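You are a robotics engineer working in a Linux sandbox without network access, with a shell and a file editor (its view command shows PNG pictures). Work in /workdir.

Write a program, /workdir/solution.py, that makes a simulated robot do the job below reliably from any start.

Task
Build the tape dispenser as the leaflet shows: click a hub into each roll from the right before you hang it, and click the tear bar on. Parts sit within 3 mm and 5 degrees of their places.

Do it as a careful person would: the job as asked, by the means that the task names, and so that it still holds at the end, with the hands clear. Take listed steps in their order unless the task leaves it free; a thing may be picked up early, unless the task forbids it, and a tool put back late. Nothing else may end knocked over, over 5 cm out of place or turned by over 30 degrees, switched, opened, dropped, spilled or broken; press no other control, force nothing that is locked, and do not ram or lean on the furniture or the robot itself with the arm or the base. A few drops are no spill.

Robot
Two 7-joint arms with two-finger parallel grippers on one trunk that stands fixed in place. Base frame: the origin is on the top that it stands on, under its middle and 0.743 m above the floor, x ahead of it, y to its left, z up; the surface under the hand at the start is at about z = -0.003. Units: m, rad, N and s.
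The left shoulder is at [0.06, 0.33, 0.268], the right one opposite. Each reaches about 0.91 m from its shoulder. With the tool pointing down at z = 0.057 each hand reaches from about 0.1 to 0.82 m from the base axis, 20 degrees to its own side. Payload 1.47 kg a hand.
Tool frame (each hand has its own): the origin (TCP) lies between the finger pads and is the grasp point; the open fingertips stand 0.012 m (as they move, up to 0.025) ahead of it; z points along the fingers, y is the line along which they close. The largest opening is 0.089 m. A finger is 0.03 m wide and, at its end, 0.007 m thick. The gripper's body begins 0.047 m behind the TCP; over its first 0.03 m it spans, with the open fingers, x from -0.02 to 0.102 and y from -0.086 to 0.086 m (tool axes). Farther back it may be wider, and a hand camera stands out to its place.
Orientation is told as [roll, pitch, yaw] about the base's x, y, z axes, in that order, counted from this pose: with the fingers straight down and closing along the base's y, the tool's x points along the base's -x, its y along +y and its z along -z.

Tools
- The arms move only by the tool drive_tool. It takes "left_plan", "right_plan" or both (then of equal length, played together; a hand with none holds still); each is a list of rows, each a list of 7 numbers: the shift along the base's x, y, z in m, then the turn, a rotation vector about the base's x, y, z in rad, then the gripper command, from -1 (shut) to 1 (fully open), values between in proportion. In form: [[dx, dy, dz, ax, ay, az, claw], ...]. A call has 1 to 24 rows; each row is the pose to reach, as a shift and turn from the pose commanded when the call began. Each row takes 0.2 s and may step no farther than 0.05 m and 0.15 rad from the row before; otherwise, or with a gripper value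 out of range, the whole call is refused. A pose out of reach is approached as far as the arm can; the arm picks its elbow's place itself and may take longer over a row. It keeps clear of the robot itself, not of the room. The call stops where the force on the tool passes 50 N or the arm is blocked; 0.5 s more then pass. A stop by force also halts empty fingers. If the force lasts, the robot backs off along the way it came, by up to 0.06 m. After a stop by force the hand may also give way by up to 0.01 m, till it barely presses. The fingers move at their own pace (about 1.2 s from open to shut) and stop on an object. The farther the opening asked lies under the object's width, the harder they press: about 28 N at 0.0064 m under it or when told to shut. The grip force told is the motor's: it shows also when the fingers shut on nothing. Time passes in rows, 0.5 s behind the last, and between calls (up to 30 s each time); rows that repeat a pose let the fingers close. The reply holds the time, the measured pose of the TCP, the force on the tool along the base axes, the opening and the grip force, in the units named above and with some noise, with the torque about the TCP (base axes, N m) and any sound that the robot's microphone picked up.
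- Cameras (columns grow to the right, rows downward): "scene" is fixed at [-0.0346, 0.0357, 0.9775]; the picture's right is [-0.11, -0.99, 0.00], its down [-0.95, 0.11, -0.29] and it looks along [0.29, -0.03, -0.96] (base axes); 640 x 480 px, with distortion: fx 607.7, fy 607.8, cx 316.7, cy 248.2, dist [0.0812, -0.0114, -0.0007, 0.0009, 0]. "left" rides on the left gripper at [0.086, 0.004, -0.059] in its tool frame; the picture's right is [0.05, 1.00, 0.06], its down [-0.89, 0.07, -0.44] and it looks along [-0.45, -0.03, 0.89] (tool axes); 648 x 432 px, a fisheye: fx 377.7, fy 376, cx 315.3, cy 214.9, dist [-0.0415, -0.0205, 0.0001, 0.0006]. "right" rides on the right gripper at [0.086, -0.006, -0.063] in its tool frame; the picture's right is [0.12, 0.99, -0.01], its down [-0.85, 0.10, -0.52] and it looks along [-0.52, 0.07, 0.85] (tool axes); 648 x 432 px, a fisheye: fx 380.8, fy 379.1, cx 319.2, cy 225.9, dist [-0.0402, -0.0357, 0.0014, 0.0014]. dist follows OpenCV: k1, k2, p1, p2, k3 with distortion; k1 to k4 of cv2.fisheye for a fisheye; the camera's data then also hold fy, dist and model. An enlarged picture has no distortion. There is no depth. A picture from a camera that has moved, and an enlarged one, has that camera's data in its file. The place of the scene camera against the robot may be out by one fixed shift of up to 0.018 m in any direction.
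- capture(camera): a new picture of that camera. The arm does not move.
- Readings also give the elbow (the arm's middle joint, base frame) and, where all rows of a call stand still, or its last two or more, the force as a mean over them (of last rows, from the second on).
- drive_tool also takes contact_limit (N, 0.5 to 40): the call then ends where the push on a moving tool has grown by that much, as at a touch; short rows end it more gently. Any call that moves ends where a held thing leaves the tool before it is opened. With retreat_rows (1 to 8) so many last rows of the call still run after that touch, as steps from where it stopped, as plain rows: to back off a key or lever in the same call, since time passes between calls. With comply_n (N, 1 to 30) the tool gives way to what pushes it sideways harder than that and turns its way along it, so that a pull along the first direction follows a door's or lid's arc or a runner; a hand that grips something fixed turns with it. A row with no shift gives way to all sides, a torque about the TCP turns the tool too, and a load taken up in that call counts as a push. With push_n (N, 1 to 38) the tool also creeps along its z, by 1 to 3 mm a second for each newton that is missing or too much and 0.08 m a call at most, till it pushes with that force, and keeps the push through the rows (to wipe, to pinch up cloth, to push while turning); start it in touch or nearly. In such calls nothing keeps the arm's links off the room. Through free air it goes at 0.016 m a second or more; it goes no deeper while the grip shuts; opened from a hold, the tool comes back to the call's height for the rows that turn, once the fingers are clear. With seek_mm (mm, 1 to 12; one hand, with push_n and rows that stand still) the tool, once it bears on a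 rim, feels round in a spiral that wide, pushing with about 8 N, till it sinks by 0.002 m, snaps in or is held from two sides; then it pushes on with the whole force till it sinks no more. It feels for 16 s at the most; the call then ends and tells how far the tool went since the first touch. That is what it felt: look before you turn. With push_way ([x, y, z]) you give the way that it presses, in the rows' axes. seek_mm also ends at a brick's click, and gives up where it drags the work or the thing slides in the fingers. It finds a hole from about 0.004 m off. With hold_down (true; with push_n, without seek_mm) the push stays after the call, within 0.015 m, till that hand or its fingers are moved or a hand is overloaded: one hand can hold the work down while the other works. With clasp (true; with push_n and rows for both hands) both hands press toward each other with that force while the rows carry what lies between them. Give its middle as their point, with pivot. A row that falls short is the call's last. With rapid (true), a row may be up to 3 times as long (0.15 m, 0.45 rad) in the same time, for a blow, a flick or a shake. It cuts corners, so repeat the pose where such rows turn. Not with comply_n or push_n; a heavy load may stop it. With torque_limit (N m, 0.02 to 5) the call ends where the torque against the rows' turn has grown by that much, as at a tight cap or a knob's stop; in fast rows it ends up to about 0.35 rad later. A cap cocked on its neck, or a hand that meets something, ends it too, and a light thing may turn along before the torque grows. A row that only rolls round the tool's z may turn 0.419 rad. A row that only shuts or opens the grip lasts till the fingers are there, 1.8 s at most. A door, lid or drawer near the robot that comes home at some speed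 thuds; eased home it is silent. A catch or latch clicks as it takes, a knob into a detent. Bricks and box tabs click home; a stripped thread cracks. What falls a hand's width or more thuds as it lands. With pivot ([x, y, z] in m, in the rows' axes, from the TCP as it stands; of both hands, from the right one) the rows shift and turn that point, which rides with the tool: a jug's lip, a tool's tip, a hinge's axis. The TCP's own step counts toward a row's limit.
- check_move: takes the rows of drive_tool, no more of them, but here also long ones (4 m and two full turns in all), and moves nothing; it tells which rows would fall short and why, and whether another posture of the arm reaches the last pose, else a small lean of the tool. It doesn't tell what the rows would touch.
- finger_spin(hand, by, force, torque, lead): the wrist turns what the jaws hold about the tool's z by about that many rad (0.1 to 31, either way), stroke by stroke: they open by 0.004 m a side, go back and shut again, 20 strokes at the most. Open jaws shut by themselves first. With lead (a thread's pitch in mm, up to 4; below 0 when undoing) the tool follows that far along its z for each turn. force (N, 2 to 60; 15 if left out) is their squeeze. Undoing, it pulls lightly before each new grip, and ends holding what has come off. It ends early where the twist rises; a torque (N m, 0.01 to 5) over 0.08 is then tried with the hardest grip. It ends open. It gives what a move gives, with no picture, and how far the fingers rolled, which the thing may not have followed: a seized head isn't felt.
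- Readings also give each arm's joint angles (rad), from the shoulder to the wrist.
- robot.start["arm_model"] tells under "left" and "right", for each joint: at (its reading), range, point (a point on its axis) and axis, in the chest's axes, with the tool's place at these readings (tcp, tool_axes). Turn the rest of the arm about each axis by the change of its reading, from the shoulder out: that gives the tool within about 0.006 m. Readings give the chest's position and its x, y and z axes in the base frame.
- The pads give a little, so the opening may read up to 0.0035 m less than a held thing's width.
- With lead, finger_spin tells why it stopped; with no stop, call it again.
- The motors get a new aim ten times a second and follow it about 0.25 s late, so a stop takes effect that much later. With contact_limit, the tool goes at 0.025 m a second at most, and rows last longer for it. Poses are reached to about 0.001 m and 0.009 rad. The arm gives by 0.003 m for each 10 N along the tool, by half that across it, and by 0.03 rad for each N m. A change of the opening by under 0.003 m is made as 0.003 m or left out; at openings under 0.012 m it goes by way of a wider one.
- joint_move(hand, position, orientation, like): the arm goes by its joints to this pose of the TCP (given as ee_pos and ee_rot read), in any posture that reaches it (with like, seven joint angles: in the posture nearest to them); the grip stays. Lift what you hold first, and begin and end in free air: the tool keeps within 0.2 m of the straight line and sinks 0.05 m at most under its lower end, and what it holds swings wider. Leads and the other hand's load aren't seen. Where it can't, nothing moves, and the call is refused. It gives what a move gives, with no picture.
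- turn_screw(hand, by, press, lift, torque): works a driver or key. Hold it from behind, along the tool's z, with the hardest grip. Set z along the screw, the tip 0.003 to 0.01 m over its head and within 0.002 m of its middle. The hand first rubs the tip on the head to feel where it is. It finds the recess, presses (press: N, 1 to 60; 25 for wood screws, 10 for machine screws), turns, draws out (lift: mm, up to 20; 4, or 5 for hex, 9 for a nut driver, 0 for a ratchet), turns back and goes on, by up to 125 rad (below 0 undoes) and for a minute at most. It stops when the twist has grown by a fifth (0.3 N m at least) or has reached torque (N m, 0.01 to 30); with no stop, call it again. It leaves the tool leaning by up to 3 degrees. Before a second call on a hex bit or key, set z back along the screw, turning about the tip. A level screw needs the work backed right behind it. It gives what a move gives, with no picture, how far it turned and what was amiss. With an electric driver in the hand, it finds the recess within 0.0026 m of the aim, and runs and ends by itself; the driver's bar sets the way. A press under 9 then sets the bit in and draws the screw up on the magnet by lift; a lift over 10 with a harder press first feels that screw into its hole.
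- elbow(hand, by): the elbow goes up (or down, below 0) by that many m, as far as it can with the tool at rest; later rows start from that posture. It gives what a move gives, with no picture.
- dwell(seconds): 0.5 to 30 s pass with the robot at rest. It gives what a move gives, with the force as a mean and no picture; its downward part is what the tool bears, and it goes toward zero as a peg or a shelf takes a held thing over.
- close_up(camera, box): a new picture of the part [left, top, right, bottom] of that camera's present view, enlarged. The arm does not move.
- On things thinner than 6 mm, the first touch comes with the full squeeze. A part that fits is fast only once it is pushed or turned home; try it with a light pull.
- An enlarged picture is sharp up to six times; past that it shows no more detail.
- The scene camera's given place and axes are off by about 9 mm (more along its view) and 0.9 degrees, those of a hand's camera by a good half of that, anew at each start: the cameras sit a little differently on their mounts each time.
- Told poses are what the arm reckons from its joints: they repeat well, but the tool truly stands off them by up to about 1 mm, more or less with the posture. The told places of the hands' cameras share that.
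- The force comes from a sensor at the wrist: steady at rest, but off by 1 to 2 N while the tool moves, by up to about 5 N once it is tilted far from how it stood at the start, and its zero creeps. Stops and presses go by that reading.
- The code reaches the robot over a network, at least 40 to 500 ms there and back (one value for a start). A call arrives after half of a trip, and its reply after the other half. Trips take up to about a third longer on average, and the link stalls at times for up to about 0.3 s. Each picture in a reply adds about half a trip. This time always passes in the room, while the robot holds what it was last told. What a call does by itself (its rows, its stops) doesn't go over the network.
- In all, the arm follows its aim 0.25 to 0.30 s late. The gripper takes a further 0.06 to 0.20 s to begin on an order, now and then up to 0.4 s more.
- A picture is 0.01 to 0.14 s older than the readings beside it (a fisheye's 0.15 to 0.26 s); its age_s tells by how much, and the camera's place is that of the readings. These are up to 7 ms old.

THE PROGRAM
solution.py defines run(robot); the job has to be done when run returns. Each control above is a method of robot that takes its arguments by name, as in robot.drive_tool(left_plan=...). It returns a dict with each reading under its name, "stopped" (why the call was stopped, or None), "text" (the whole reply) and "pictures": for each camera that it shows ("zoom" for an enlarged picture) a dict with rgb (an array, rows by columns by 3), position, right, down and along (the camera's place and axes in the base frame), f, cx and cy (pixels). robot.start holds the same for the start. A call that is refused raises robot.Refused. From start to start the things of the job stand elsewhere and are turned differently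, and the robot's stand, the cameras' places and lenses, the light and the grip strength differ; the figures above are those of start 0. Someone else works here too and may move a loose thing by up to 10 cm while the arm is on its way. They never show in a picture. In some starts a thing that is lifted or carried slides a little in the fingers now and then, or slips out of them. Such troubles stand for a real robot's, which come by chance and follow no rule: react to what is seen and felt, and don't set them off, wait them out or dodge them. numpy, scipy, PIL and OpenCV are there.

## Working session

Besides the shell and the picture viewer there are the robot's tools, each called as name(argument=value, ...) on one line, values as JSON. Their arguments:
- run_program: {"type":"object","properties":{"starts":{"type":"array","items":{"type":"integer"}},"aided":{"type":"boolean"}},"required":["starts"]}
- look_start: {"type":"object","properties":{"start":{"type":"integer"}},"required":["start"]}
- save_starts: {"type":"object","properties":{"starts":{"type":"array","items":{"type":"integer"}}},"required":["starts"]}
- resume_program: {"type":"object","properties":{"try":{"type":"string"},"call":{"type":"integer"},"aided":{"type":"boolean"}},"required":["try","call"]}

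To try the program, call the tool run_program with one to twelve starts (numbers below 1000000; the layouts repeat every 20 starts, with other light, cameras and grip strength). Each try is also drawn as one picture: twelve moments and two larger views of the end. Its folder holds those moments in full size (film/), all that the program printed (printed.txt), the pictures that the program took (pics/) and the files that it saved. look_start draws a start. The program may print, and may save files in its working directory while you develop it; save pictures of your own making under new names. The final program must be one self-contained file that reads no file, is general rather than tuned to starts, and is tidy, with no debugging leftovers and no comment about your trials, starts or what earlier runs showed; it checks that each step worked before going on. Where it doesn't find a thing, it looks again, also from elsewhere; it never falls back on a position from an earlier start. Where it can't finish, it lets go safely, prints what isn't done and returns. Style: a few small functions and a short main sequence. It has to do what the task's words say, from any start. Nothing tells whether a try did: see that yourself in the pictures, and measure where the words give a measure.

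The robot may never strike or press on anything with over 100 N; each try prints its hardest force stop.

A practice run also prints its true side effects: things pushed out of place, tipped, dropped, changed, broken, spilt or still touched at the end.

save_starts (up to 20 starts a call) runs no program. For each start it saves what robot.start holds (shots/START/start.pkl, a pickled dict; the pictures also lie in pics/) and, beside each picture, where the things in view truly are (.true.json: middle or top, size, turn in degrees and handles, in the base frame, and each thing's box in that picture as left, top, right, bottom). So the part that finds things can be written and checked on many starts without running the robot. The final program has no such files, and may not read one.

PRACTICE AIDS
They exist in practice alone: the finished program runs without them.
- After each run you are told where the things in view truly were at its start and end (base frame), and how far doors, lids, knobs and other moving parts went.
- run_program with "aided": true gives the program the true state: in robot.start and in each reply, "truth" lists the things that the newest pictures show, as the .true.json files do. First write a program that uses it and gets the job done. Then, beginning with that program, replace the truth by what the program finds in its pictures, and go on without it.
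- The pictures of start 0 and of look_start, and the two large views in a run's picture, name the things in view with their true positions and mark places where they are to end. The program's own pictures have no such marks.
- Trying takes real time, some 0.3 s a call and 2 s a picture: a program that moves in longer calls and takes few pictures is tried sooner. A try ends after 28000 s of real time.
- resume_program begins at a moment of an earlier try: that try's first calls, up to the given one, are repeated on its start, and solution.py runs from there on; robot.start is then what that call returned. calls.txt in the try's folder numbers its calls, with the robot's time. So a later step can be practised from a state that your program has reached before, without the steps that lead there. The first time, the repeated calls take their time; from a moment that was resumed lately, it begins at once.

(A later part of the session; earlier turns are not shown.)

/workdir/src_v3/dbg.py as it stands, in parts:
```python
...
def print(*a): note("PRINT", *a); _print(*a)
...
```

run_program(starts=[41,32,34,35,38,69])

```text
start 41: the program ran to its end; ended at 1096 s after 564 calls; force stops 0; side effects: none; picture: runs/031_start41/film.png
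truly, at the start (base frame, m): tape dispenser base middle [0.191, -0.132, 0.018], turned 164.0 degrees; side plate middle [0.392, 0.197, 0.038], turned 83.0 degrees; side plate middle [0.385, 0.123, 0.038], turned 69.0 degrees; side plate middle [0.388, 0.075, 0.038], turned 83.0 degrees; side plate middle [0.389, 0.043, 0.038], turned 83.0 degrees; guide roller middle [0.306, 0.13, 0.016], turned 173.0 degrees; yellow reflective tape roll middle [0.214, -0.323, 0.04], turned -3.0 degrees; silver reflective tape roll middle [0.333, -0.331, 0.04], turned -4.0 degrees; tear bar middle [0.258, 0.136, 0.014], turned 69.0 degrees; tape hub middle [0.327, -0.438, 0.027], turned -4.0 degrees; tape hub middle [0.209, -0.431, 0.027], turned -4.0 degrees; tape dispenser leaflet middle [0.552, -0.162, 0.126], turned -93.0 degrees; reflective tape tray middle [0.271, -0.383, 0.012], turned -94.0 degrees; dispenser parts tray middle [0.332, 0.127, 0.006], turned -97.0 degrees
truly, at the end (base frame, m): tape dispenser base middle [0.191, -0.132, 0.018], turned 164.0 degrees; side plate middle [0.244, -0.187, 0.039], turned -16.0 degrees; side plate middle [0.202, -0.176, 0.039], turned -16.0 degrees; side plate middle [0.117, -0.152, 0.039], turned -15.0 degrees; side plate middle [0.159, -0.164, 0.039], turned -15.0 degrees; guide roller middle [0.2, -0.1, 0.034], turned -106.0 degrees; yellow reflective tape roll middle [0.225, -0.182, 0.063], turned -105.0 degrees; silver reflective tape roll middle [0.14, -0.159, 0.063], turned 75.0 degrees; tear bar middle [0.211, -0.06, 0.027], turned -16.0 degrees; tape hub middle [0.222, -0.181, 0.063], turned -106.0 degrees; tape hub middle [0.138, -0.158, 0.063], turned 74.0 degrees; reflective tape tray middle [0.27, -0.383, 0.012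], turned -94.0 degrees; dispenser parts tray middle [0.331, 0.127, 0.006], turned -97.0 degrees; tape dispenser leaflet middle [0.552, -0.162, 0.126], turned -93.0 degrees; small orange t-shirt middle [0.353, 0.45, 0.029], its own corners (two of the hem, then the upper outer ends) [[0.269, 0.446, 0.0], [0.339, 0.455, -0.001], [0.384, 0.34, -0.002], [0.306, 0.531, -0.002]], the middle of its top edge [0.426, 0.413, 0.002], 20% lying open; ironing tub middle [0.435, 0.426, 0.035], turned -98.0 degrees
Setback: the hub does not click in from this side.
Setback: the silver roll does not go into its place.
Setback: the silver roll does not go into its place.
The tape dispenser is built.
real 1506 cpu 164

start 32: the program ran to its end; ended at 891 s after 460 calls; force stops 0; side effects: none; picture: runs/031_start32/film.png
truly, at the start (base frame, m): tape dispenser base middle [0.372, -0.022, 0.019], turned 2.0 degrees; side plate middle [0.372, 0.319, 0.04], turned 99.0 degrees; side plate middle [0.38, 0.266, 0.04], turned 99.0 degrees; side plate middle [0.391, 0.232, 0.04], turned 104.0 degrees; side plate middle [0.4, 0.19, 0.04], turned 103.0 degrees; guide roller middle [0.302, 0.224, 0.013], turned -178.0 degrees; silver reflective tape roll middle [0.448, -0.204, 0.043], turned -171.0 degrees; yellow reflective tape roll middle [0.327, -0.224, 0.043], turned -172.0 degrees; tear bar middle [0.223, 0.228, 0.01], turned -70.0 degrees; tape hub middle [0.466, -0.315, 0.029], turned -171.0 degrees; tape hub middle [0.344, -0.335, 0.029], turned -171.0 degrees; reflective tape tray middle [0.396, -0.272, 0.013], turned -81.0 degrees; tape dispenser leaflet middle [0.614, -0.014, 0.127], turned -81.0 degrees; dispenser parts tray middle [0.315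, 0.23, 0.008], turned -81.0 degrees
truly, at the end (base frame, m): tape dispenser base middle [0.372, -0.022, 0.019], turned 2.0 degrees; side plate middle [0.303, 0.016, 0.041], turned 2.0 degrees; side plate middle [0.439, 0.021, 0.041], turned -178.0 degrees; side plate middle [0.347, 0.018, 0.041], turned -178.0 degrees; side plate middle [0.394, 0.02, 0.041], turned -178.0 degrees; guide roller middle [0.374, -0.056, 0.036], turned 92.0 degrees; silver reflective tape roll middle [0.323, 0.017, 0.066], turned -88.0 degrees; yellow reflective tape roll middle [0.413, 0.021, 0.066], turned -87.0 degrees; tear bar middle [0.375, -0.099, 0.029], turned -178.0 degrees; tape hub middle [0.326, 0.017, 0.066], turned -88.0 degrees; tape hub middle [0.416, 0.021, 0.066], turned -88.0 degrees; dispenser parts tray middle [0.315, 0.23, 0.008], turned -81.0 degrees; tape dispenser leaflet middle [0.614, -0.014, 0.127], turned -81.0 degrees; reflective tape tray middle [0.396, -0.272, 0.013], turned -81.0 degrees
Setback: the hub does not click in from this side.
The tape dispenser is built.
real 1154 cpu 133

start 34: the program ran to its end; ended at 1037 s after 562 calls; force stops 0; side effects: none; picture: runs/031_start34/film.png
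truly, at the start (base frame, m): tape dispenser base middle [0.35, -0.064, 0.019], turned -12.0 degrees; side plate middle [0.465, 0.241, 0.038], turned 96.0 degrees; side plate middle [0.448, 0.212, 0.038], turned 84.0 degrees; side plate middle [0.442, 0.164, 0.038], turned 84.0 degrees; side plate middle [0.424, 0.097, 0.038], turned 91.0 degrees; guide roller middle [0.366, 0.197, 0.013], turned 164.0 degrees; yellow reflective tape roll middle [0.24, -0.236, 0.04], turned -9.0 degrees; silver reflective tape roll middle [0.353, -0.255, 0.04], turned 171.0 degrees; tear bar middle [0.3, 0.204, 0.015], turned 84.0 degrees; tape hub middle [0.335, -0.355, 0.028], turned -10.0 degrees; tape hub middle [0.223, -0.336, 0.028], turned -9.0 degrees; tape dispenser leaflet middle [0.579, -0.118, 0.128], turned -100.0 degrees; dispenser parts tray middle [0.382, 0.195, 0.008], turned -96.0 degrees; reflective tape tray middle [0.288, -0.298, 0.013], turned -100.0 degrees
truly, at the end (base frame, m): tape dispenser base middle [0.339, -0.069, 0.019], turned -17.0 degrees; side plate middle [0.409, -0.051, 0.039], turned -17.0 degrees; side plate middle [0.37, -0.039, 0.039], turned -17.0 degrees; side plate middle [0.33, -0.028, 0.039], turned -17.0 degrees; side plate middle [0.29, -0.016, 0.039], turned 163.0 degrees; guide roller middle [0.328, -0.098, 0.034], turned 73.0 degrees; yellow reflective tape roll middle [0.308, -0.021, 0.062], turned -106.0 degrees; silver reflective tape roll middle [0.389, -0.045, 0.062], turned 73.0 degrees; tear bar middle [0.318, -0.137, 0.027], turned -17.0 degrees; tape hub middle [0.31, -0.022, 0.062], turned -108.0 degrees; tape hub middle [0.391, -0.046, 0.062], turned -107.0 degrees; reflective tape tray middle [0.288, -0.298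, 0.013], turned -99.0 degrees; tape dispenser leaflet middle [0.579, -0.118, 0.128], turned -100.0 degrees; dispenser parts tray middle [0.382, 0.195, 0.008], turned -96.0 degrees
Setback: the leaflet is not to be seen.
Setback: the tear bar does not sit in its place.
Setback: the tear bar is not where it was.
Setback: something is in the way of the tear bar.
Setback: the tear bar is not where it was.
Setback: the base is not where it was.
Setback: the silver roll is not where it was.
Setback: no hand gets there.
Setback: no hand gets there.
Setback: no hand gets there.
The tape dispenser is built.
real 1327 cpu 217

start 35: the program ran to its end; ended at 764 s after 417 calls; force stops 0; side effects: none; picture: runs/031_start35/film.png
truly, at the start (base frame, m): tape dispenser base middle [0.283, -0.022, 0.014], turned 40.0 degrees; side plate middle [0.384, 0.305, 0.032], turned -119.0 degrees; side plate middle [0.369, 0.258, 0.032], turned 76.0 degrees; side plate middle [0.369, 0.173, 0.032], turned 77.0 degrees; side plate middle [0.346, 0.149, 0.032], turned 76.0 degrees; guide roller middle [0.281, 0.238, 0.012], turned 166.0 degrees; silver reflective tape roll middle [0.317, -0.232, 0.034], turned 2.0 degrees; yellow reflective tape roll middle [0.209, -0.236, 0.034], turned 1.0 degrees; tear bar middle [0.216, 0.248, 0.01], turned 67.0 degrees; tape hub middle [0.321, -0.33, 0.022], turned 2.0 degrees; tape hub middle [0.212, -0.334, 0.022], turned 2.0 degrees; tape dispenser leaflet middle [0.536, -0.096, 0.124], turned -94.0 degrees; dispenser parts tray middle [0.304, 0.232, 0.003], turned -104.0 degrees; reflective tape tray middle [0.265, -0.285, 0.008], turned -88.0 degrees
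truly, at the end (base frame, m): tape dispenser base middle [0.283, -0.022, 0.014], turned 40.0 degrees; side plate middle [0.245, -0.008, 0.033], turned 40.0 degrees; side plate middle [0.306, 0.044, 0.033], turned -140.0 degrees; side plate middle [0.276, 0.018, 0.033], turned -140.0 degrees; side plate middle [0.215, -0.033, 0.033], turned -140.0 degrees; guide roller middle [0.302, -0.045, 0.029], turned 130.0 degrees; silver reflective tape roll middle [0.227, -0.023, 0.055], turned -50.0 degrees; yellow reflective tape roll middle [0.289, 0.03, 0.055], turned -54.0 degrees; tear bar middle [0.327, -0.074, 0.022], turned -140.0 degrees; tape hub middle [0.229, -0.021, 0.055], turned -50.0 degrees; tape hub middle [0.291, 0.031, 0.055], turned 134.0 degrees; reflective tape tray middle [0.266, -0.285, 0.008], turned -88.0 degrees; dispenser parts tray middle [0.303, 0.232, 0.003], turned -104.0 degrees; tape dispenser leaflet middle [0.536, -0.096, 0.124], turned -94.0 degrees; ironing tub middle [0.383, 0.538, 0.032], turned -95.0 degrees; small orange t-shirt middle [0.47, 0.529, 0.027], its own corners (two of the hem, then the upper outer ends) [[0.44, 0.522, -0.003], [0.466, 0.511, -0.003], [0.527, 0.439, -0.004], [0.466, 0.63, -0.003]], the middle of its top edge [0.516, 0.554, -0.003], 20% lying open
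The tape dispenser is built.
real 1022 cpu 129

start 38: the program ran to its end; ended at 835 s after 481 calls; force stops 0; side effects: none; picture: runs/031_start38/film.png
truly, at the start (base frame, m): tape dispenser base middle [0.304, -0.052, 0.018], turned -81.0 degrees; side plate middle [0.346, 0.326, 0.039], turned -83.0 degrees; side plate middle [0.362, 0.23, 0.039], turned 92.0 degrees; side plate middle [0.37, 0.196, 0.039], turned -80.0 degrees; side plate middle [0.378, 0.166, 0.039], turned 103.0 degrees; guide roller middle [0.269, 0.204, 0.016], turned -169.0 degrees; silver reflective tape roll middle [0.408, -0.241, 0.042], turned -177.0 degrees; yellow reflective tape roll middle [0.284, -0.248, 0.042], turned -177.0 degrees; tear bar middle [0.209, 0.195, 0.014], turned 103.0 degrees; tape hub middle [0.414, -0.354, 0.028], turned -177.0 degrees; tape hub middle [0.289, -0.361, 0.028], turned -177.0 degrees; reflective tape tray middle [0.348, -0.304, 0.012], turned -87.0 degrees; tape dispenser leaflet middle [0.585, 0.001, 0.125], turned -86.0 degrees; dispenser parts tray middle [0.296, 0.209, 0.006], turned -79.0 degrees
truly, at the end (base frame, m): tape dispenser base middle [0.304, -0.052, 0.018], turned -81.0 degrees; side plate middle [0.354, -0.114, 0.04], turned -82.0 degrees; side plate middle [0.341, -0.022, 0.04], turned 99.0 degrees; side plate middle [0.347, -0.069, 0.04], turned 99.0 degrees; side plate middle [0.334, 0.022, 0.04], turned 99.0 degrees; guide roller middle [0.269, -0.057, 0.035], turned 9.0 degrees; silver reflective tape roll middle [0.337, 0.003, 0.066], turned -171.0 degrees; yellow reflective tape roll middle [0.35, -0.089, 0.065], turned 8.0 degrees; tear bar middle [0.226, -0.064, 0.028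], turned 99.0 degrees; tape hub middle [0.338, 0.0, 0.066], turned -171.0 degrees; tape hub middle [0.351, -0.091, 0.065], turned 8.0 degrees; dispenser parts tray middle [0.296, 0.209, 0.006], turned -79.0 degrees; reflective tape tray middle [0.349, -0.304, 0.012], turned -87.0 degrees; tape dispenser leaflet middle [0.585, 0.001, 0.125], turned -86.0 degrees; small orange t-shirt middle [0.23, 0.529, 0.028], its own corners (two of the hem, then the upper outer ends) [[0.15, 0.505, -0.001], [0.215, 0.531, -0.002], [0.287, 0.431, -0.002], [0.165, 0.596, -0.002]], the middle of its top edge [0.309, 0.511, 0.002], 20% lying open; ironing tub middle [0.315, 0.527, 0.033], turned -84.0 degrees
Setback: the side plate does not sit in its place.
The tape dispenser is built.
real 1098 cpu 141

start 69: the program ran to its end; ended at 1036 s after 481 calls; force stops 0; side effects: none; picture: runs/031_start69/film.png
truly, at the start (base frame, m): tape dispenser base middle [0.193, 0.109, 0.015], turned -149.0 degrees; side plate middle [0.493, 0.305, 0.034], turned 60.0 degrees; side plate middle [0.469, 0.241, 0.034], turned 61.0 degrees; side plate middle [0.444, 0.221, 0.034], turned 60.0 degrees; side plate middle [0.42, 0.179, 0.034], turned 60.0 degrees; guide roller middle [0.381, 0.286, 0.013], turned 150.0 degrees; silver reflective tape roll middle [0.227, -0.133, 0.036], turned -31.0 degrees; yellow reflective tape roll middle [0.13, -0.074, 0.036], turned -31.0 degrees; tear bar middle [0.339, 0.314, 0.011], turned -133.0 degrees; tape hub middle [0.175, -0.22, 0.023], turned -31.0 degrees; tape hub middle [0.079, -0.16, 0.023], turned -31.0 degrees; tape dispenser leaflet middle [0.532, -0.022, 0.124], turned -121.0 degrees; dispenser parts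 tray middle [0.402, 0.274, 0.004], turned -120.0 degrees
truly, at the end (base frame, m): tape dispenser base middle [0.193, 0.109, 0.015], turned -149.0 degrees; side plate middle [0.159, 0.046, 0.035], turned -149.0 degrees; side plate middle [0.195, 0.067, 0.035], turned 31.0 degrees; side plate middle [0.266, 0.11, 0.035], turned 31.0 degrees; side plate middle [0.231, 0.089, 0.035], turned 31.0 degrees; guide roller middle [0.178, 0.136, 0.03], turned 121.0 degrees; silver reflective tape roll middle [0.251, 0.102, 0.057], turned 122.0 degrees; yellow reflective tape roll middle [0.179, 0.058, 0.057], turned 121.0 degrees; tear bar middle [0.156, 0.17, 0.023], turned 31.0 degrees; tape hub middle [0.248, 0.1, 0.057], turned -58.0 degrees; tape hub middle [0.177, 0.057, 0.057], turned 121.0 degrees; dispenser parts tray middle [0.402, 0.274, 0.004], turned -120.0 degrees; reflective tape tray middle [0.151, -0.149, 0.009], turned -121.0 degrees; tape dispenser leaflet middle [0.532, -0.022, 0.124], turned -121.0 degrees; small orange t-shirt middle [0.545, 0.588, 0.027], its own corners (two of the hem, then the upper outer ends) [[0.466, 0.616, -0.002], [0.534, 0.598, -0.003], [0.532, 0.475, -0.004], [0.532, 0.68, -0.004]], the middle of its top edge [0.598, 0.526, 0.0], 20% lying open
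Setback: the left hand did not arrive: out of reach.
Setback: the left hand did not arrive: out of reach.
Setback: the left hand did not arrive: out of reach.
The tape dispenser is built.
real 1300 cpu 158
```

```bash
cd /workdir && cat > clicks.py <<'E'
import re,glob,sys,numpy as np
for f in sorted(glob.glob(sys.argv[1]+'/log.txt')):
    P=[]
    for l in open(f):
        if l.startswith('SHORT'): what=l.split()[1]
        if l.startswith('P '): P.append([float(x) for x in l.split()[1:3]])
        if l.startswith('CLICK'):
            A=np.array(P); P=[]; A=A[np.argmax(A[:,0]>2.5):]
            if what=='hub' or len(sys.argv)>2: print(f.split('/')[1][4:],what,l[6:].strip(),'|',' '.join(f"{a:.0f}:{A[0,1]-d:.1f}" for a,d in A))
E
python3 clicks.py "runs/031*" all
```

```text
start32 tear True 13.6 0 | 7:0.0 14:0.9
start32 hub True 27.4 27 | 3:0.0 7:-0.1 10:0.0 13:-0.3 16:0.1 19:0.2 22:0.4 26:0.3 27:1.2
start32 hub False 37 28.1 | 5:0.0 7:0.2 9:0.2 11:0.2 13:0.1 15:0.4 17:0.2 19:0.4 21:0.8 24:0.4 26:0.4 27:0.3 29:0.6 31:0.5 33:0.7 35:1.1 37:1.1
start32 hub True 18.1 27.7 | 5:0.0 7:0.2 9:0.5 13:0.8 15:1.1 18:1.1
start34 tear True 14.1 0 | 3:0.0 9:0.0 14:0.9
start34 tear True 30.3 0 | 7:0.0 16:0.1 24:0.2 30:1.1
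start34 hub True 23.5 27.3 | 7:0.0 10:-0.1 13:-0.4 18:0.1 22:0.4 24:1.1
start34 hub True 20.5 27.2 | 4:0.0 7:0.3 9:0.3 12:0.4 15:1.2 18:1.4 20:1.6
start35 tear True 10.5 0.1 | 6:0.0 10:1.0
start35 hub True 25.2 27.8 | 4:0.0 8:-0.1 11:-0.1 14:-0.2 17:0.0 19:0.3 23:-0.1 25:1.1
start35 hub True 31.7 27.4 | 3:0.0 6:0.2 9:0.3 11:0.3 14:0.2 17:0.5 21:0.4 23:0.5 26:0.7 29:0.7 32:1.6
start38 tear True 24.8 0.1 | 6:0.0 14:0.1 18:0.3 25:1.0
start38 hub True 30.8 26.7 | 4:0.0 8:0.0 11:0.3 14:0.2 17:0.7 19:0.6 21:1.1 26:1.0 28:1.2 31:1.9
start38 hub True 32.5 26.8 | 3:0.0 6:0.1 9:0.4 12:0.3 15:0.7 18:0.9 21:0.6 24:0.7 27:1.1 30:0.7 32:1.7
start41 tear True 18.2 0 | 6:0.0 13:0.1 18:1.0
start41 hub False 36.2 27.5 | 5:0.0 7:0.0 10:0.2 13:-0.1 16:0.4 18:0.3 21:0.0 24:0.2 26:0.6 29:0.0 31:0.1 34:0.4 36:0.4
start41 hub True 29.2 27.2 | 3:0.0 6:-0.1 8:-0.1 10:-0.3 12:0.0 15:0.1 16:-0.2 19:0.4 21:0.3 23:0.5 25:0.6 27:0.5 29:1.0
start41 hub True 28.2 27.5 | 5:0.0 7:0.6 11:1.0 14:0.7 17:0.8 20:0.8 23:0.9 25:1.1 28:1.8
start69 tear True 18 0 | 7:0.0 18:0.9
start69 hub True 19.9 27.8 | 4:0.0 9:0.5 13:1.2 17:1.4 20:2.0
start69 hub True 21.2 27.4 | 4:0.0 6:0.0 8:0.3 10:0.1 12:0.4 14:0.4 16:0.4 17:0.7 19:0.9 21:1.6
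```

```bash
cd /workdir && grep -E "STEP|PRINT|CLICK|INSPECT|SHORT|SOUGHT|fits leaflet|found tear|found silver" runs/031_start34/log.txt | cut -c1-130 | grep -v "side plate"
```

```text
fits leaflet [0.556 0.489 0.509 0.272 0.457 0.465]
PRINT Setback: the leaflet is not to be seen.
fits leaflet [0.827 0.571 0.288 0.515 0.444 0.238]
found tear bar [0.301 0.204 0.015] [-0.014 -0.076 0.997]
found silver roll [0.351 -0.255 0.039] [-0.003 0.017 1]
STEP guide roller
SHORT guide roller [0.214 -0.357 0.621]
INSPECT guide roller 0.719 0.736 [-0.323 0.102 0.042] 0.335
STEP tear bar
SHORT tear bar [0.333 0.194 10.8]
SOUGHT tear bar [-14.5 -3.63 1.12]
CLICK True 14.1 0
INSPECT tear bar 0.261 0.286 [-0.37 -0.167 -0.468] 0.809
PRINT Setback: the tear bar does not sit in its place.
PRINT Setback: the tear bar is not where it was.
found tear bar [0.314 -0.138 0.011] [-0.142 0.1 0.985]
PRINT Setback: something is in the way of the tear bar.
PRINT Setback: the tear bar is not where it was.
found tear bar [0.321 -0.136 0.026] [-0 0.005 1]
found silver roll [0.506 -0.094 0.034] [-0.106 -0.009 0.994]
PRINT Setback: the base is not where it was.
SHORT tear bar [0.129 0.322 1.22]
CLICK True 30.3 0
INSPECT tear bar 0.904 0.816 [0.331 -0.929 -0.398] 3.94
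STEP hub of the yellow roll
SHORT hub [-2.36 0.107 0.409]
CLICK True 23.5 27.3
STEP yellow roll
SHORT yellow roll [1.52 -0.344 3.29]
INSPECT yellow roll 0.605 0.664 [0.89 0.386 0.299] 0.389
STEP hub of the silver roll
PRINT Setback: the silver roll is not where it was.
found silver roll [0.505 -0.037 0.029] [0.053 -0.018 0.998]
PRINT Setback: no hand gets there.
PRINT Setback: no hand gets there.
PRINT Setback: no hand gets there.
found silver roll [0.353 -0.254 0.04] [-0.002 0.014 1]
SHORT hub [-1.49 -0.298 0.208]
CLICK True 20.5 27.2
STEP silver roll
SHORT silver roll [1.39 0.39 3.55]
INSPECT silver roll 0.459 0.531 [0.426 0.498 0.108] 2.49
PRINT The tape dispenser is built.
```

```bash
cd /workdir && ls && wc -l src/* && cat build.sh lg.sh && cat src/1_shapes.py
```

```text
build.sh
cal.pkl
clicks.py
collect.py
core.py
dat.py
dry.py
e1.py
ed.py
lg.sh
lib0.py
m1.py
m2.py
m3.py
m4.py
m5.py
m6.py
meas.py
mont.py
off.py
pics
resume.py
runs
shapes0.py
shots
solution.py
src
src_v1
src_v2
src_v3
start0
t1.py
t2.py
t3.py
t4.py
t5.py
t6.py
t7.py
v
  368 src/1_shapes.py
  277 src/2_vision.py
  144 src/3_hand.py
  170 src/4_bench.py
  201 src/5_planning.py
  169 src/6_handling.py
  186 src/7_job.py
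   50 src/dbg.py
   42 src/t_hub.py
    7 src/t_look.py
    7 src/t_press.py
   28 src/t_reach.py
   17 src/t_run.py
   13 src/t_survey.py
 1679 total
#!/bin/bash
# usage: build.sh extra files...   (dev build with logging)
cat src/[1-9]_*.py "$@" src/dbg.py > solution.py
#!/bin/bash
# lg.sh run pattern before after [nth]
n=$(grep -n -E "$2" runs/$1/log.txt | sed -n "${5:-1}p" | cut -d: -f1); sed -n "$((n>$3?n-$3:1)),$((n+$4))p" runs/$1/log.txt | sed -E "$([ -z "$Q" ] && echo 's/ q \[[^]]*\]//')" | cut -c1-${W:-150}
"""Builds the tape dispenser as its leaflet shows.

Parts are found by laying models of their edges over the hand cameras' pictures, again just
before each grip and each insertion. Poses are 4x4 matrices in m. The parts' own measures are
in mm at nominal size; the kit's true size is measured on its base.
"""
from contextlib import suppress
from copy import copy
from dataclasses import dataclass, replace
from functools import lru_cache
from itertools import product

import cv2
import numpy as np
from numpy import pi
from numpy.linalg import inv, norm
from scipy.spatial import Delaunay
from scipy.spatial.distance import cdist
from scipy.spatial.transform import Rotation

MM = 0.001
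X, Y, Z = np.eye(3)
DOWN = np.diag([-1.0, 1.0, -1.0])
SIDES = 1, -1
WIDE_OPEN = 0.089
TRIES = 8


class Setback(Exception):
    """A step did not work; it may be tried again after a new look."""


# ---------------------------------------------------------------- geometry

def turn(vector):
    return Rotation.from_rotvec(vector).as_matrix()


def rotvec(matrix):
    return Rotation.from_matrix(matrix).as_rotvec()


def wrap(angle):
    return (angle + pi) % (2 * pi) - pi


def pose(place=(0, 0, 0), axes=np.eye(3)):
    matrix = np.eye(4)
    matrix[:3, :3], matrix[:3, 3] = axes, place
    return matrix


def apply(matrix, points):
    return points @ matrix[:3, :3].T + matrix[:3, 3]


BACK, HALF_TURN = pose(-0.07 * Z), pose(axes=turn(pi * Z))


def raised(matrix, height):
    return pose(Z * height) @ matrix


def rigid(matrix):
    """A pose without the size that it may include."""
    return matrix @ pose(axes=np.eye(3) / norm(matrix[:3, 0]))


def direction(vector):
    return vector / max(norm(vector), 1e-9)


def excess(value, limit):
    return np.maximum(0, value - limit)


def overstep(value, limit, unit):
    """A cost that grows steeply once the value is past its limit."""
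    return np.sum((excess(value, limit) / unit) ** 2)


def swing(start, end):
    """Rotation vector of the shortest turn from one direction to another."""
    axis = np.cross(start, end)
    return direction(axis) * np.arctan2(norm(axis), start @ end)


def lean_and_yaw(tool):
    lean = swing(-Z, tool[:3, 2])
    ahead = -turn(-lean) @ tool[:3, 0]
    return lean, np.arctan2(ahead[1], ahead[0])


def grid(*spans):
    return np.stack(np.meshgrid(*spans), -1).reshape(-1, len(spans))


def span(reach, step):
    return np.arange(-int(reach / step), int(reach / step) + 1) * step


# ---------------------------------------------------------------- models

def loft(rings):
    """Corners and outward triangles of the closed skin over a stack of flat rings."""
    rings = np.array(rings, float)
    levels, count, _ = rings.shape
    this = np.arange(count)
    after = (this + 1) % count
    band = np.r_[np.c_[this, after, after + count], np.c_[this, after + count, this + count]]
    faces = np.vstack([band + level * count for level in range(levels - 1)])
    if np.allclose(rings[0], rings[-1]):
        faces %= (levels - 1) * count
    else:
        flat = np.float32(np.delete(rings[0], np.ptp(rings[0], axis=0).argmin(), 1))
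        cap = np.sort([face for face in Delaunay(flat).simplices
                       if cv2.pointPolygonTest(flat, flat[face].mean(0).tolist(), False) > 0])
        faces = np.vstack([faces, cap[:, ::-1], cap + (levels - 1) * count])
    corners = rings.reshape(-1, 3)
    return corners, faces if np.linalg.det(corners[faces]).sum() > 0 else faces[:, ::-1]


def prism(outline, axis, start, end):
    return loft([np.insert(np.array(outline, float), axis, level, 1) for level in (start, end)])


def lathe(profile, axis=0, centre=(0, 0), sides=32):
    angles = np.arange(sides) * 2 * pi / sides
    circle = np.c_[np.cos(angles), np.sin(angles)]
    return loft([np.insert(radius * circle + centre, axis, level, 1) for level, radius in profile])


def oblong(half_u, half_v, radius=0, centre=(0, 0)):
    arc = np.linspace(0, pi / 2, 5 if radius else 1)
    return np.vstack([np.c_[u * (half_u - radius) + radius * np.cos(arc + k * pi / 2),
                            v * (half_v - radius) + radius * np.sin(arc + k * pi / 2)]
                      for k, (u, v) in enumerate([(1, 1), (-1, 1), (-1, -1), (1, -1)])]) + centre


def mirrored(half, middle=0):
    return [(middle + u, v) for u, v in half] + [(middle - u, v) for u, v in half[::-1]]


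class Shape:
    """A union of solids, with points strung along its edges. Its trim has another colour."""

    def __init__(self, solids, spacing=1.5, trim=()):
        last_plain = sum(len(corners) for corners, _ in solids)
        solids = [*solids, *trim]
        firsts = np.cumsum([0] + [len(corners) for corners, _ in solids])
        faces = np.vstack([own + first for (_, own), first in zip(solids, firsts)])
        self.corners = np.vstack([corners for corners, _ in solids]) * MM
        self.boxes = [(corners.min(0) * MM, corners.max(0) * MM) for corners, _ in solids]
        self.radius = norm(self.corners, axis=1).max()
        self.triangles = self.corners[faces]
        normals = np.cross(*(self.triangles[:, k] - self.triangles[:, 0] for k in (1, 2)))
        normals /= norm(normals, axis=1, keepdims=True) + 1e-18
        owner = {(face[k - 1], face[k]): i for i, face in enumerate(faces) for k in range(3)}
        rows, in_trim, run = [], [], 0
        for (a, b), left in owner.items():
            right = owner.get((b, a), left)
            if a < b and normals[left] @ normals[right] < 0.9999:
                edge = self.corners[b] - self.corners[a]
                count, run = divmod(run + norm(edge) / (spacing * MM), 1)
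                rows += [(self.corners[a] + edge * (k + 0.5) / count, edge / norm(edge),
                          normals[left], normals[right]) for k in range(int(count))]
                in_trim += [a >= last_plain] * int(count)
        self.points, self.ways, self.left, self.right = np.array(rows).transpose(1, 0, 2)
        self.trim = np.array(in_trim)
        self.sharp = (self.left * self.right).sum(1) < 0.8

    def distance(self, points):
        """Roughly how near the nearest of the points comes, up to 0.02 m; below 0 inside."""
        points = points[norm(points, axis=1) < self.radius + 0.02]
        return min(np.maximum(low - points, points - high).max(1).min(initial=0.02)
                   for low, high in self.boxes)


def fingertip(opening):
    """How far the fingertips stand ahead of the TCP; they swing on 55 mm links."""
    return np.sqrt(0.0547 ** 2 - (opening / 2 - 0.0095) ** 2) - 0.030


@lru_cache(maxsize=None)
def gripper(opening_mm):
    """The room that fingers, palm, camera and wrist take up, in the tool frame."""
    half, tip = opening_mm / 2, fingertip(opening_mm * MM) / MM
    solids = [prism(oblong(20, 50), 2, -77, -47), prism(oblong(17, 20, 0, (86, 0)), 2, -85, -45),
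              prism(oblong(39, 60), 2, -150, -77), prism(oblong(10, 17, 0, (-46, 0)), 2, -128, -77),
              prism(oblong(45, 45), 2, -290, -150)]
    link = [(half + 1, tip - 40), (half + 19, tip - 40), (62 + half * 0.55, -60), (half / 3, -60)]
    for side in (1, -1):
        solids += [prism(oblong(15.5, 4, 0, (0, side * (half + 4))), 2, tip - 45, tip),
                   prism(oblong(9, 3.5, 0, (0, side * (half + 11))), 2, tip - 45, tip - 13),
                   prism(np.array(link) * (side, 1), 0, -18, 18)]
    return Shape(solids, 4)


@dataclass(eq=False)
class Grip:
    """A way to hold a part, in the part's frame."""
    closing: np.ndarray
    approach: np.ndarray
    tips: tuple          # the point between the fingertips
    width: float
    gap: float = 5       # room left by each finger on the way in
    cost: float = 0
    then: tuple = ()     # if it is unfit for setting the part in: the other hand's grips for taking over

    @property
    def passes(self):
        return 1 + self.then[0].passes if self.then else 0

    def spun(self, angle):
        closing, approach, tips = np.array([self.closing, self.approach, self.tips]) @ turn(X * angle)
        return replace(self, closing=closing, approach=approach, tips=tips)

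    def tool(self, scale):
        place = np.array(self.tips) * MM * scale - self.approach * fingertip(self.width * MM * scale)
        return pose(place, np.c_[np.cross(self.closing, self.approach), self.closing, self.approach])

    def opening(self, scale):
        return min(WIDE_OPEN, (self.width * scale + 2 * self.gap) * MM)


def tilted(*grips, least=-0.75, most=0.75, rise=0):
    """The grips, each also with the hand leaning away from its camera's side, or toward it (below 0).
    With rise, the leaning fingers reach no deeper than upright ones."""
    return tuple(replace(grip, approach=turn(grip.closing * tilt) @ grip.approach,
                         tips=grip.tips - grip.approach * rise * abs(np.sin(tilt)),
                         cost=grip.cost + abs(tilt) + tilt ** 2)
                 for grip in grips for tilt in np.arange(least, most + 0.1, 0.25))


@dataclass(eq=False)
class Kind:
    """A sort of part. Its frame is that of the built dispenser: x right, y back, z up."""
    name: str
    shape: Shape
    colour: str
    ups: tuple = (Z,)         # the axes that can point up while it lies about
    cradles: tuple = ()       # heights over the table at which its tray holds it level
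    round: bool = False       # alike all round x
    reversible: bool = False  # alike after half a turn about z
    entry: float = 0          # how far it slides into its seat
    guided: float = 6.5       # how near its seat it has to come to be sure of it
    grips: tuple = ()


FINGERTIPS = Kind("fingertips", Shape(
    [prism(outline, 1, side * inner, side * outer) for side in (1, -1)
     for outline, inner, outer in [(oblong(14.7, 21, 2.9, (0.7, -11.2)), 44.5, 47.3),
                                   (oblong(14.7, 26, 4.1, (0.7, -13.7)), 47.3, 52.4)]], 1), "black")
FINGER_ROOTS = Shape([prism(outline, 1, side * inner, side * 60) for side in (1, -1)
                      for outline, inner in [(oblong(16, 25, 0, (0, -26)), 51.5),
                                             (oblong(19, 12, 0, (0, -38)), 43)]], 10)

SLOTS = (-64.45, -22.15, 22.15, 64.45)
SLOT_Y, FORK_Y, PIN_Y, BASE_HEIGHT = 38.2, -32.2, -73.4, 18
FORK = mirrored([(12, 0), (12, 30.3), (7.5, 30.3), (4.6, 25.5), (4.6, 18.2)], FORK_Y)
BASE = Kind("base", Shape(
    [prism(oblong(90, 90, 8), 2, -BASE_HEIGHT, 0)]
    + [prism(oblong(4.3, 30.35, 0, (x, SLOT_Y)), 2, 0, 0.01) for x in SLOTS]
    + [prism(FORK, 0, x - 2.9, x + 2.9) for x in (-74.4, 74.4)], 3,
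    [lathe([(0, 2.9), (11.3, 2.9), (12.3, 1.9)], 2, (x, PIN_Y), 16) for x in (-60.3, 60.3)]), "dark")
LEAFLET = Kind("leaflet", Shape([prism(oblong(210, 147.3), 2, -2, 0)], 6), "pale")

PLATE_OUTLINE = mirrored([(28, -37.5), (30, -34.5), (30, -27.5), (40.1, -27.5), (40.1, 18.5),
                          (20.1, 37.5), (9, 37.5), (5.6, 31.9), (5.6, 18.5)])
PLATE_GRIPS = tilted(*[Grip(Y, -Z, (x, 0, -12), 80, cost=abs(x) / 20) for x in (0, 7, -7)],
                     Grip(X, -Z, (0, 0, 8), 8, cost=1.5))
PLATE = Kind(
    "side plate", Shape([loft([[(side * (3.96 if z > -37 else 2.5), y, z) for y, z in PLATE_OUTLINE]
                               for side in (-1, 1)])]),
    "red", (Z, X), reversible=True, entry=10,
    grips=(*PLATE_GRIPS, *[Grip(Y, side * X, (side * 2.8, 0, -8), 80, then=PLATE_GRIPS) for side in SIDES]))
ROLLER = Kind(
    "guide roller", Shape([lathe([(-80.8, 4), (-69.3, 4), (-69.3, 8.07), (69.3, 8.07), (69.3, 4),
                                  (80.8, 4)], sides=24)], 2),
    "grey", cradles=(14,), round=True, reversible=True, entry=12,
    grips=tilted(Grip(Y, -Z, (0, 0, -13), 16), Grip(Y, -Z, (0, 0, -6.5), 16, cost=0.5), rise=13))
BAR_TOP = 9.2
BAR_GRIPS = tilted(Grip(Y, -Z, (0, 0, -11), 18), rise=13)
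BAR = Kind(
    "tear bar", Shape([prism(oblong(75.2, 8.8, 3.5), 2, -14.5, BAR_TOP)], 2,
                      [prism(oblong(68.2, 1.2), 2, BAR_TOP, 14.3)]),
    "blue", (Z, Y), reversible=True, entry=12,
    grips=BAR_GRIPS + tilted(*[Grip(Z, side * Y, (end * 44, side * 7, 0), 29, then=BAR_GRIPS)
                               for side, end in product(SIDES, SIDES)], rise=13))

HUB_PROFILE = np.array([(-28.3, 5.05), (-14.1, 5.05), (-14.1, 13), (-10, 15.75), (10, 15.75),
                        (10, 21.4), (15.2, 21.4), (15.2, 5.05), (28.3, 5.05)])
HUB_FLANGE = 15.2
HUB_HOME = 2.5   # from a roll's middle to its hub's
HUB_GRIPS = (tilted(Grip(-Y, -Z, (22, 0, -10), 43), least=-0.5, most=0)
             + tilted(Grip(Y, -Z, (22, 0, -10), 43, cost=0.5), least=0, most=0.5))
HUB = Kind(
    "hub", Shape([lathe(HUB_PROFILE)], 1),
    "grey", (turn(Y * 0.275) @ Z, turn(Y * -0.89) @ Z), (11,), round=True, entry=28,
    grips=(*HUB_GRIPS, *[Grip(side * Y, -Z, (-14, 0, -9), 31.5, then=HUB_GRIPS).spun(pi * 7 / 9) for side in SIDES]))

TAPE, CORE = (lathe([(-12.5, inner), (-12.5, outer), (12.5, outer), (12.5, inner), (-12.5, inner)], sides=40)
              for inner, outer in ((18.4, 40), (16.4, 18.1)))
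BY_RIM = tuple(replace(grip, tips=12 * grip.approach) for grip in
               tilted(Grip(-Y, -Z, 0, 80), least=-0.25) + tilted(Grip(Y, -Z, 0, 80, cost=0.7)))
BY_FACES = tuple(Grip(side * X, -Z, (0, 0, 23.5), 25, cost=0.5).spun(pi * 5 / 6) for side in SIDES)
RELAY = tuple(replace(grip, then=BY_RIM) for grip in BY_FACES)


def roll_grips(by_faces):
    """A roll that lies flat is lifted along its axis, and taken over by its faces."""
    flat = [Grip(side * Y, face * X, (face * 8, 0, 0), 80, then=by_faces) for side, face in product(SIDES, SIDES)]
    return *BY_RIM, *by_faces, *[grip.spun(pi * 5 / 6) for grip in flat]


YELLOW, SILVER = (Kind(name, Shape([TAPE], 1.5, [CORE]), colour, (Z, X), round=True, entry=55, guided=12,
                       grips=roll_grips(RELAY))
                  for name, colour in (("yellow roll", "yellow"), ("silver roll", "grey")))
WITH_HUB = {kind: replace(kind, shape=Shape([TAPE], 1.5, [CORE, lathe(HUB_PROFILE + (HUB_HOME, 0))]),
                          ups=(Z, turn(Y * 1.21) @ Z, turn(Y * -1.09) @ Z), grips=roll_grips(BY_FACES + RELAY))
            for kind in (YELLOW, SILVER)}


class Part:
    def __init__(self, kind):
        self.kind, self.name, self.scale = kind, kind.name, 1.0
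        self.carrier = None   # the hand that holds it, or the base once it is set in
        self.local = None     # its pose on its carrier or else in the room; None while unknown
        self.grip = None
        self.source = None    # the tool's pose when it was taken up
        self.last_place = None

    @property
    def pose(self):
        return self.local if self.carrier is None else self.carrier.pose @ self.local

    def put(self, place, carrier=None):
        self.carrier, self.local = carrier, place if carrier is None else inv(carrier.pose) @ place

    def update(self, place):
        """Takes over a refined pose; a round part keeps its turn about its own axis."""
        place, axes = rigid(place), self.pose[:3, :3]
        if self.kind.round:
            place[:3, :3] = turn(swing(axes[:, 0], place[:3, 0])) @ axes
        self.put(place, self.carrier)

    def lose(self):
        self.last_place = self.pose[:3, 3]
        self.put(None)

    def sized(self, place=None):
        return (self.pose if place is None else place) @ pose(axes=np.eye(3) * self.scale)

    def standoff(self, grip, gap):
        """The tool's pose, in the part's frame, with the fingertips this far short of the part."""
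        hold = grip.tool(self.scale)
        nearest = apply(self.sized(inv(hold)), self.kind.shape.corners)[:, 2].min()
        return hold @ pose(Z * (nearest - gap - fingertip(grip.opening(self.scale))))

    def alikes(self, place=None):
        """The poses in which the part looks just the same."""
        place = self.pose if place is None else place
        level = np.arctan2(-place[2, 1], place[2, 2])
        rolls = level + np.arange(36) * pi / 18 if self.kind.round else [0]
        return [place @ pose(axes=turn(X * roll) @ turn(Z * flip))
                for roll in rolls for flip in (0, pi)[:1 + self.kind.reversible]]
```

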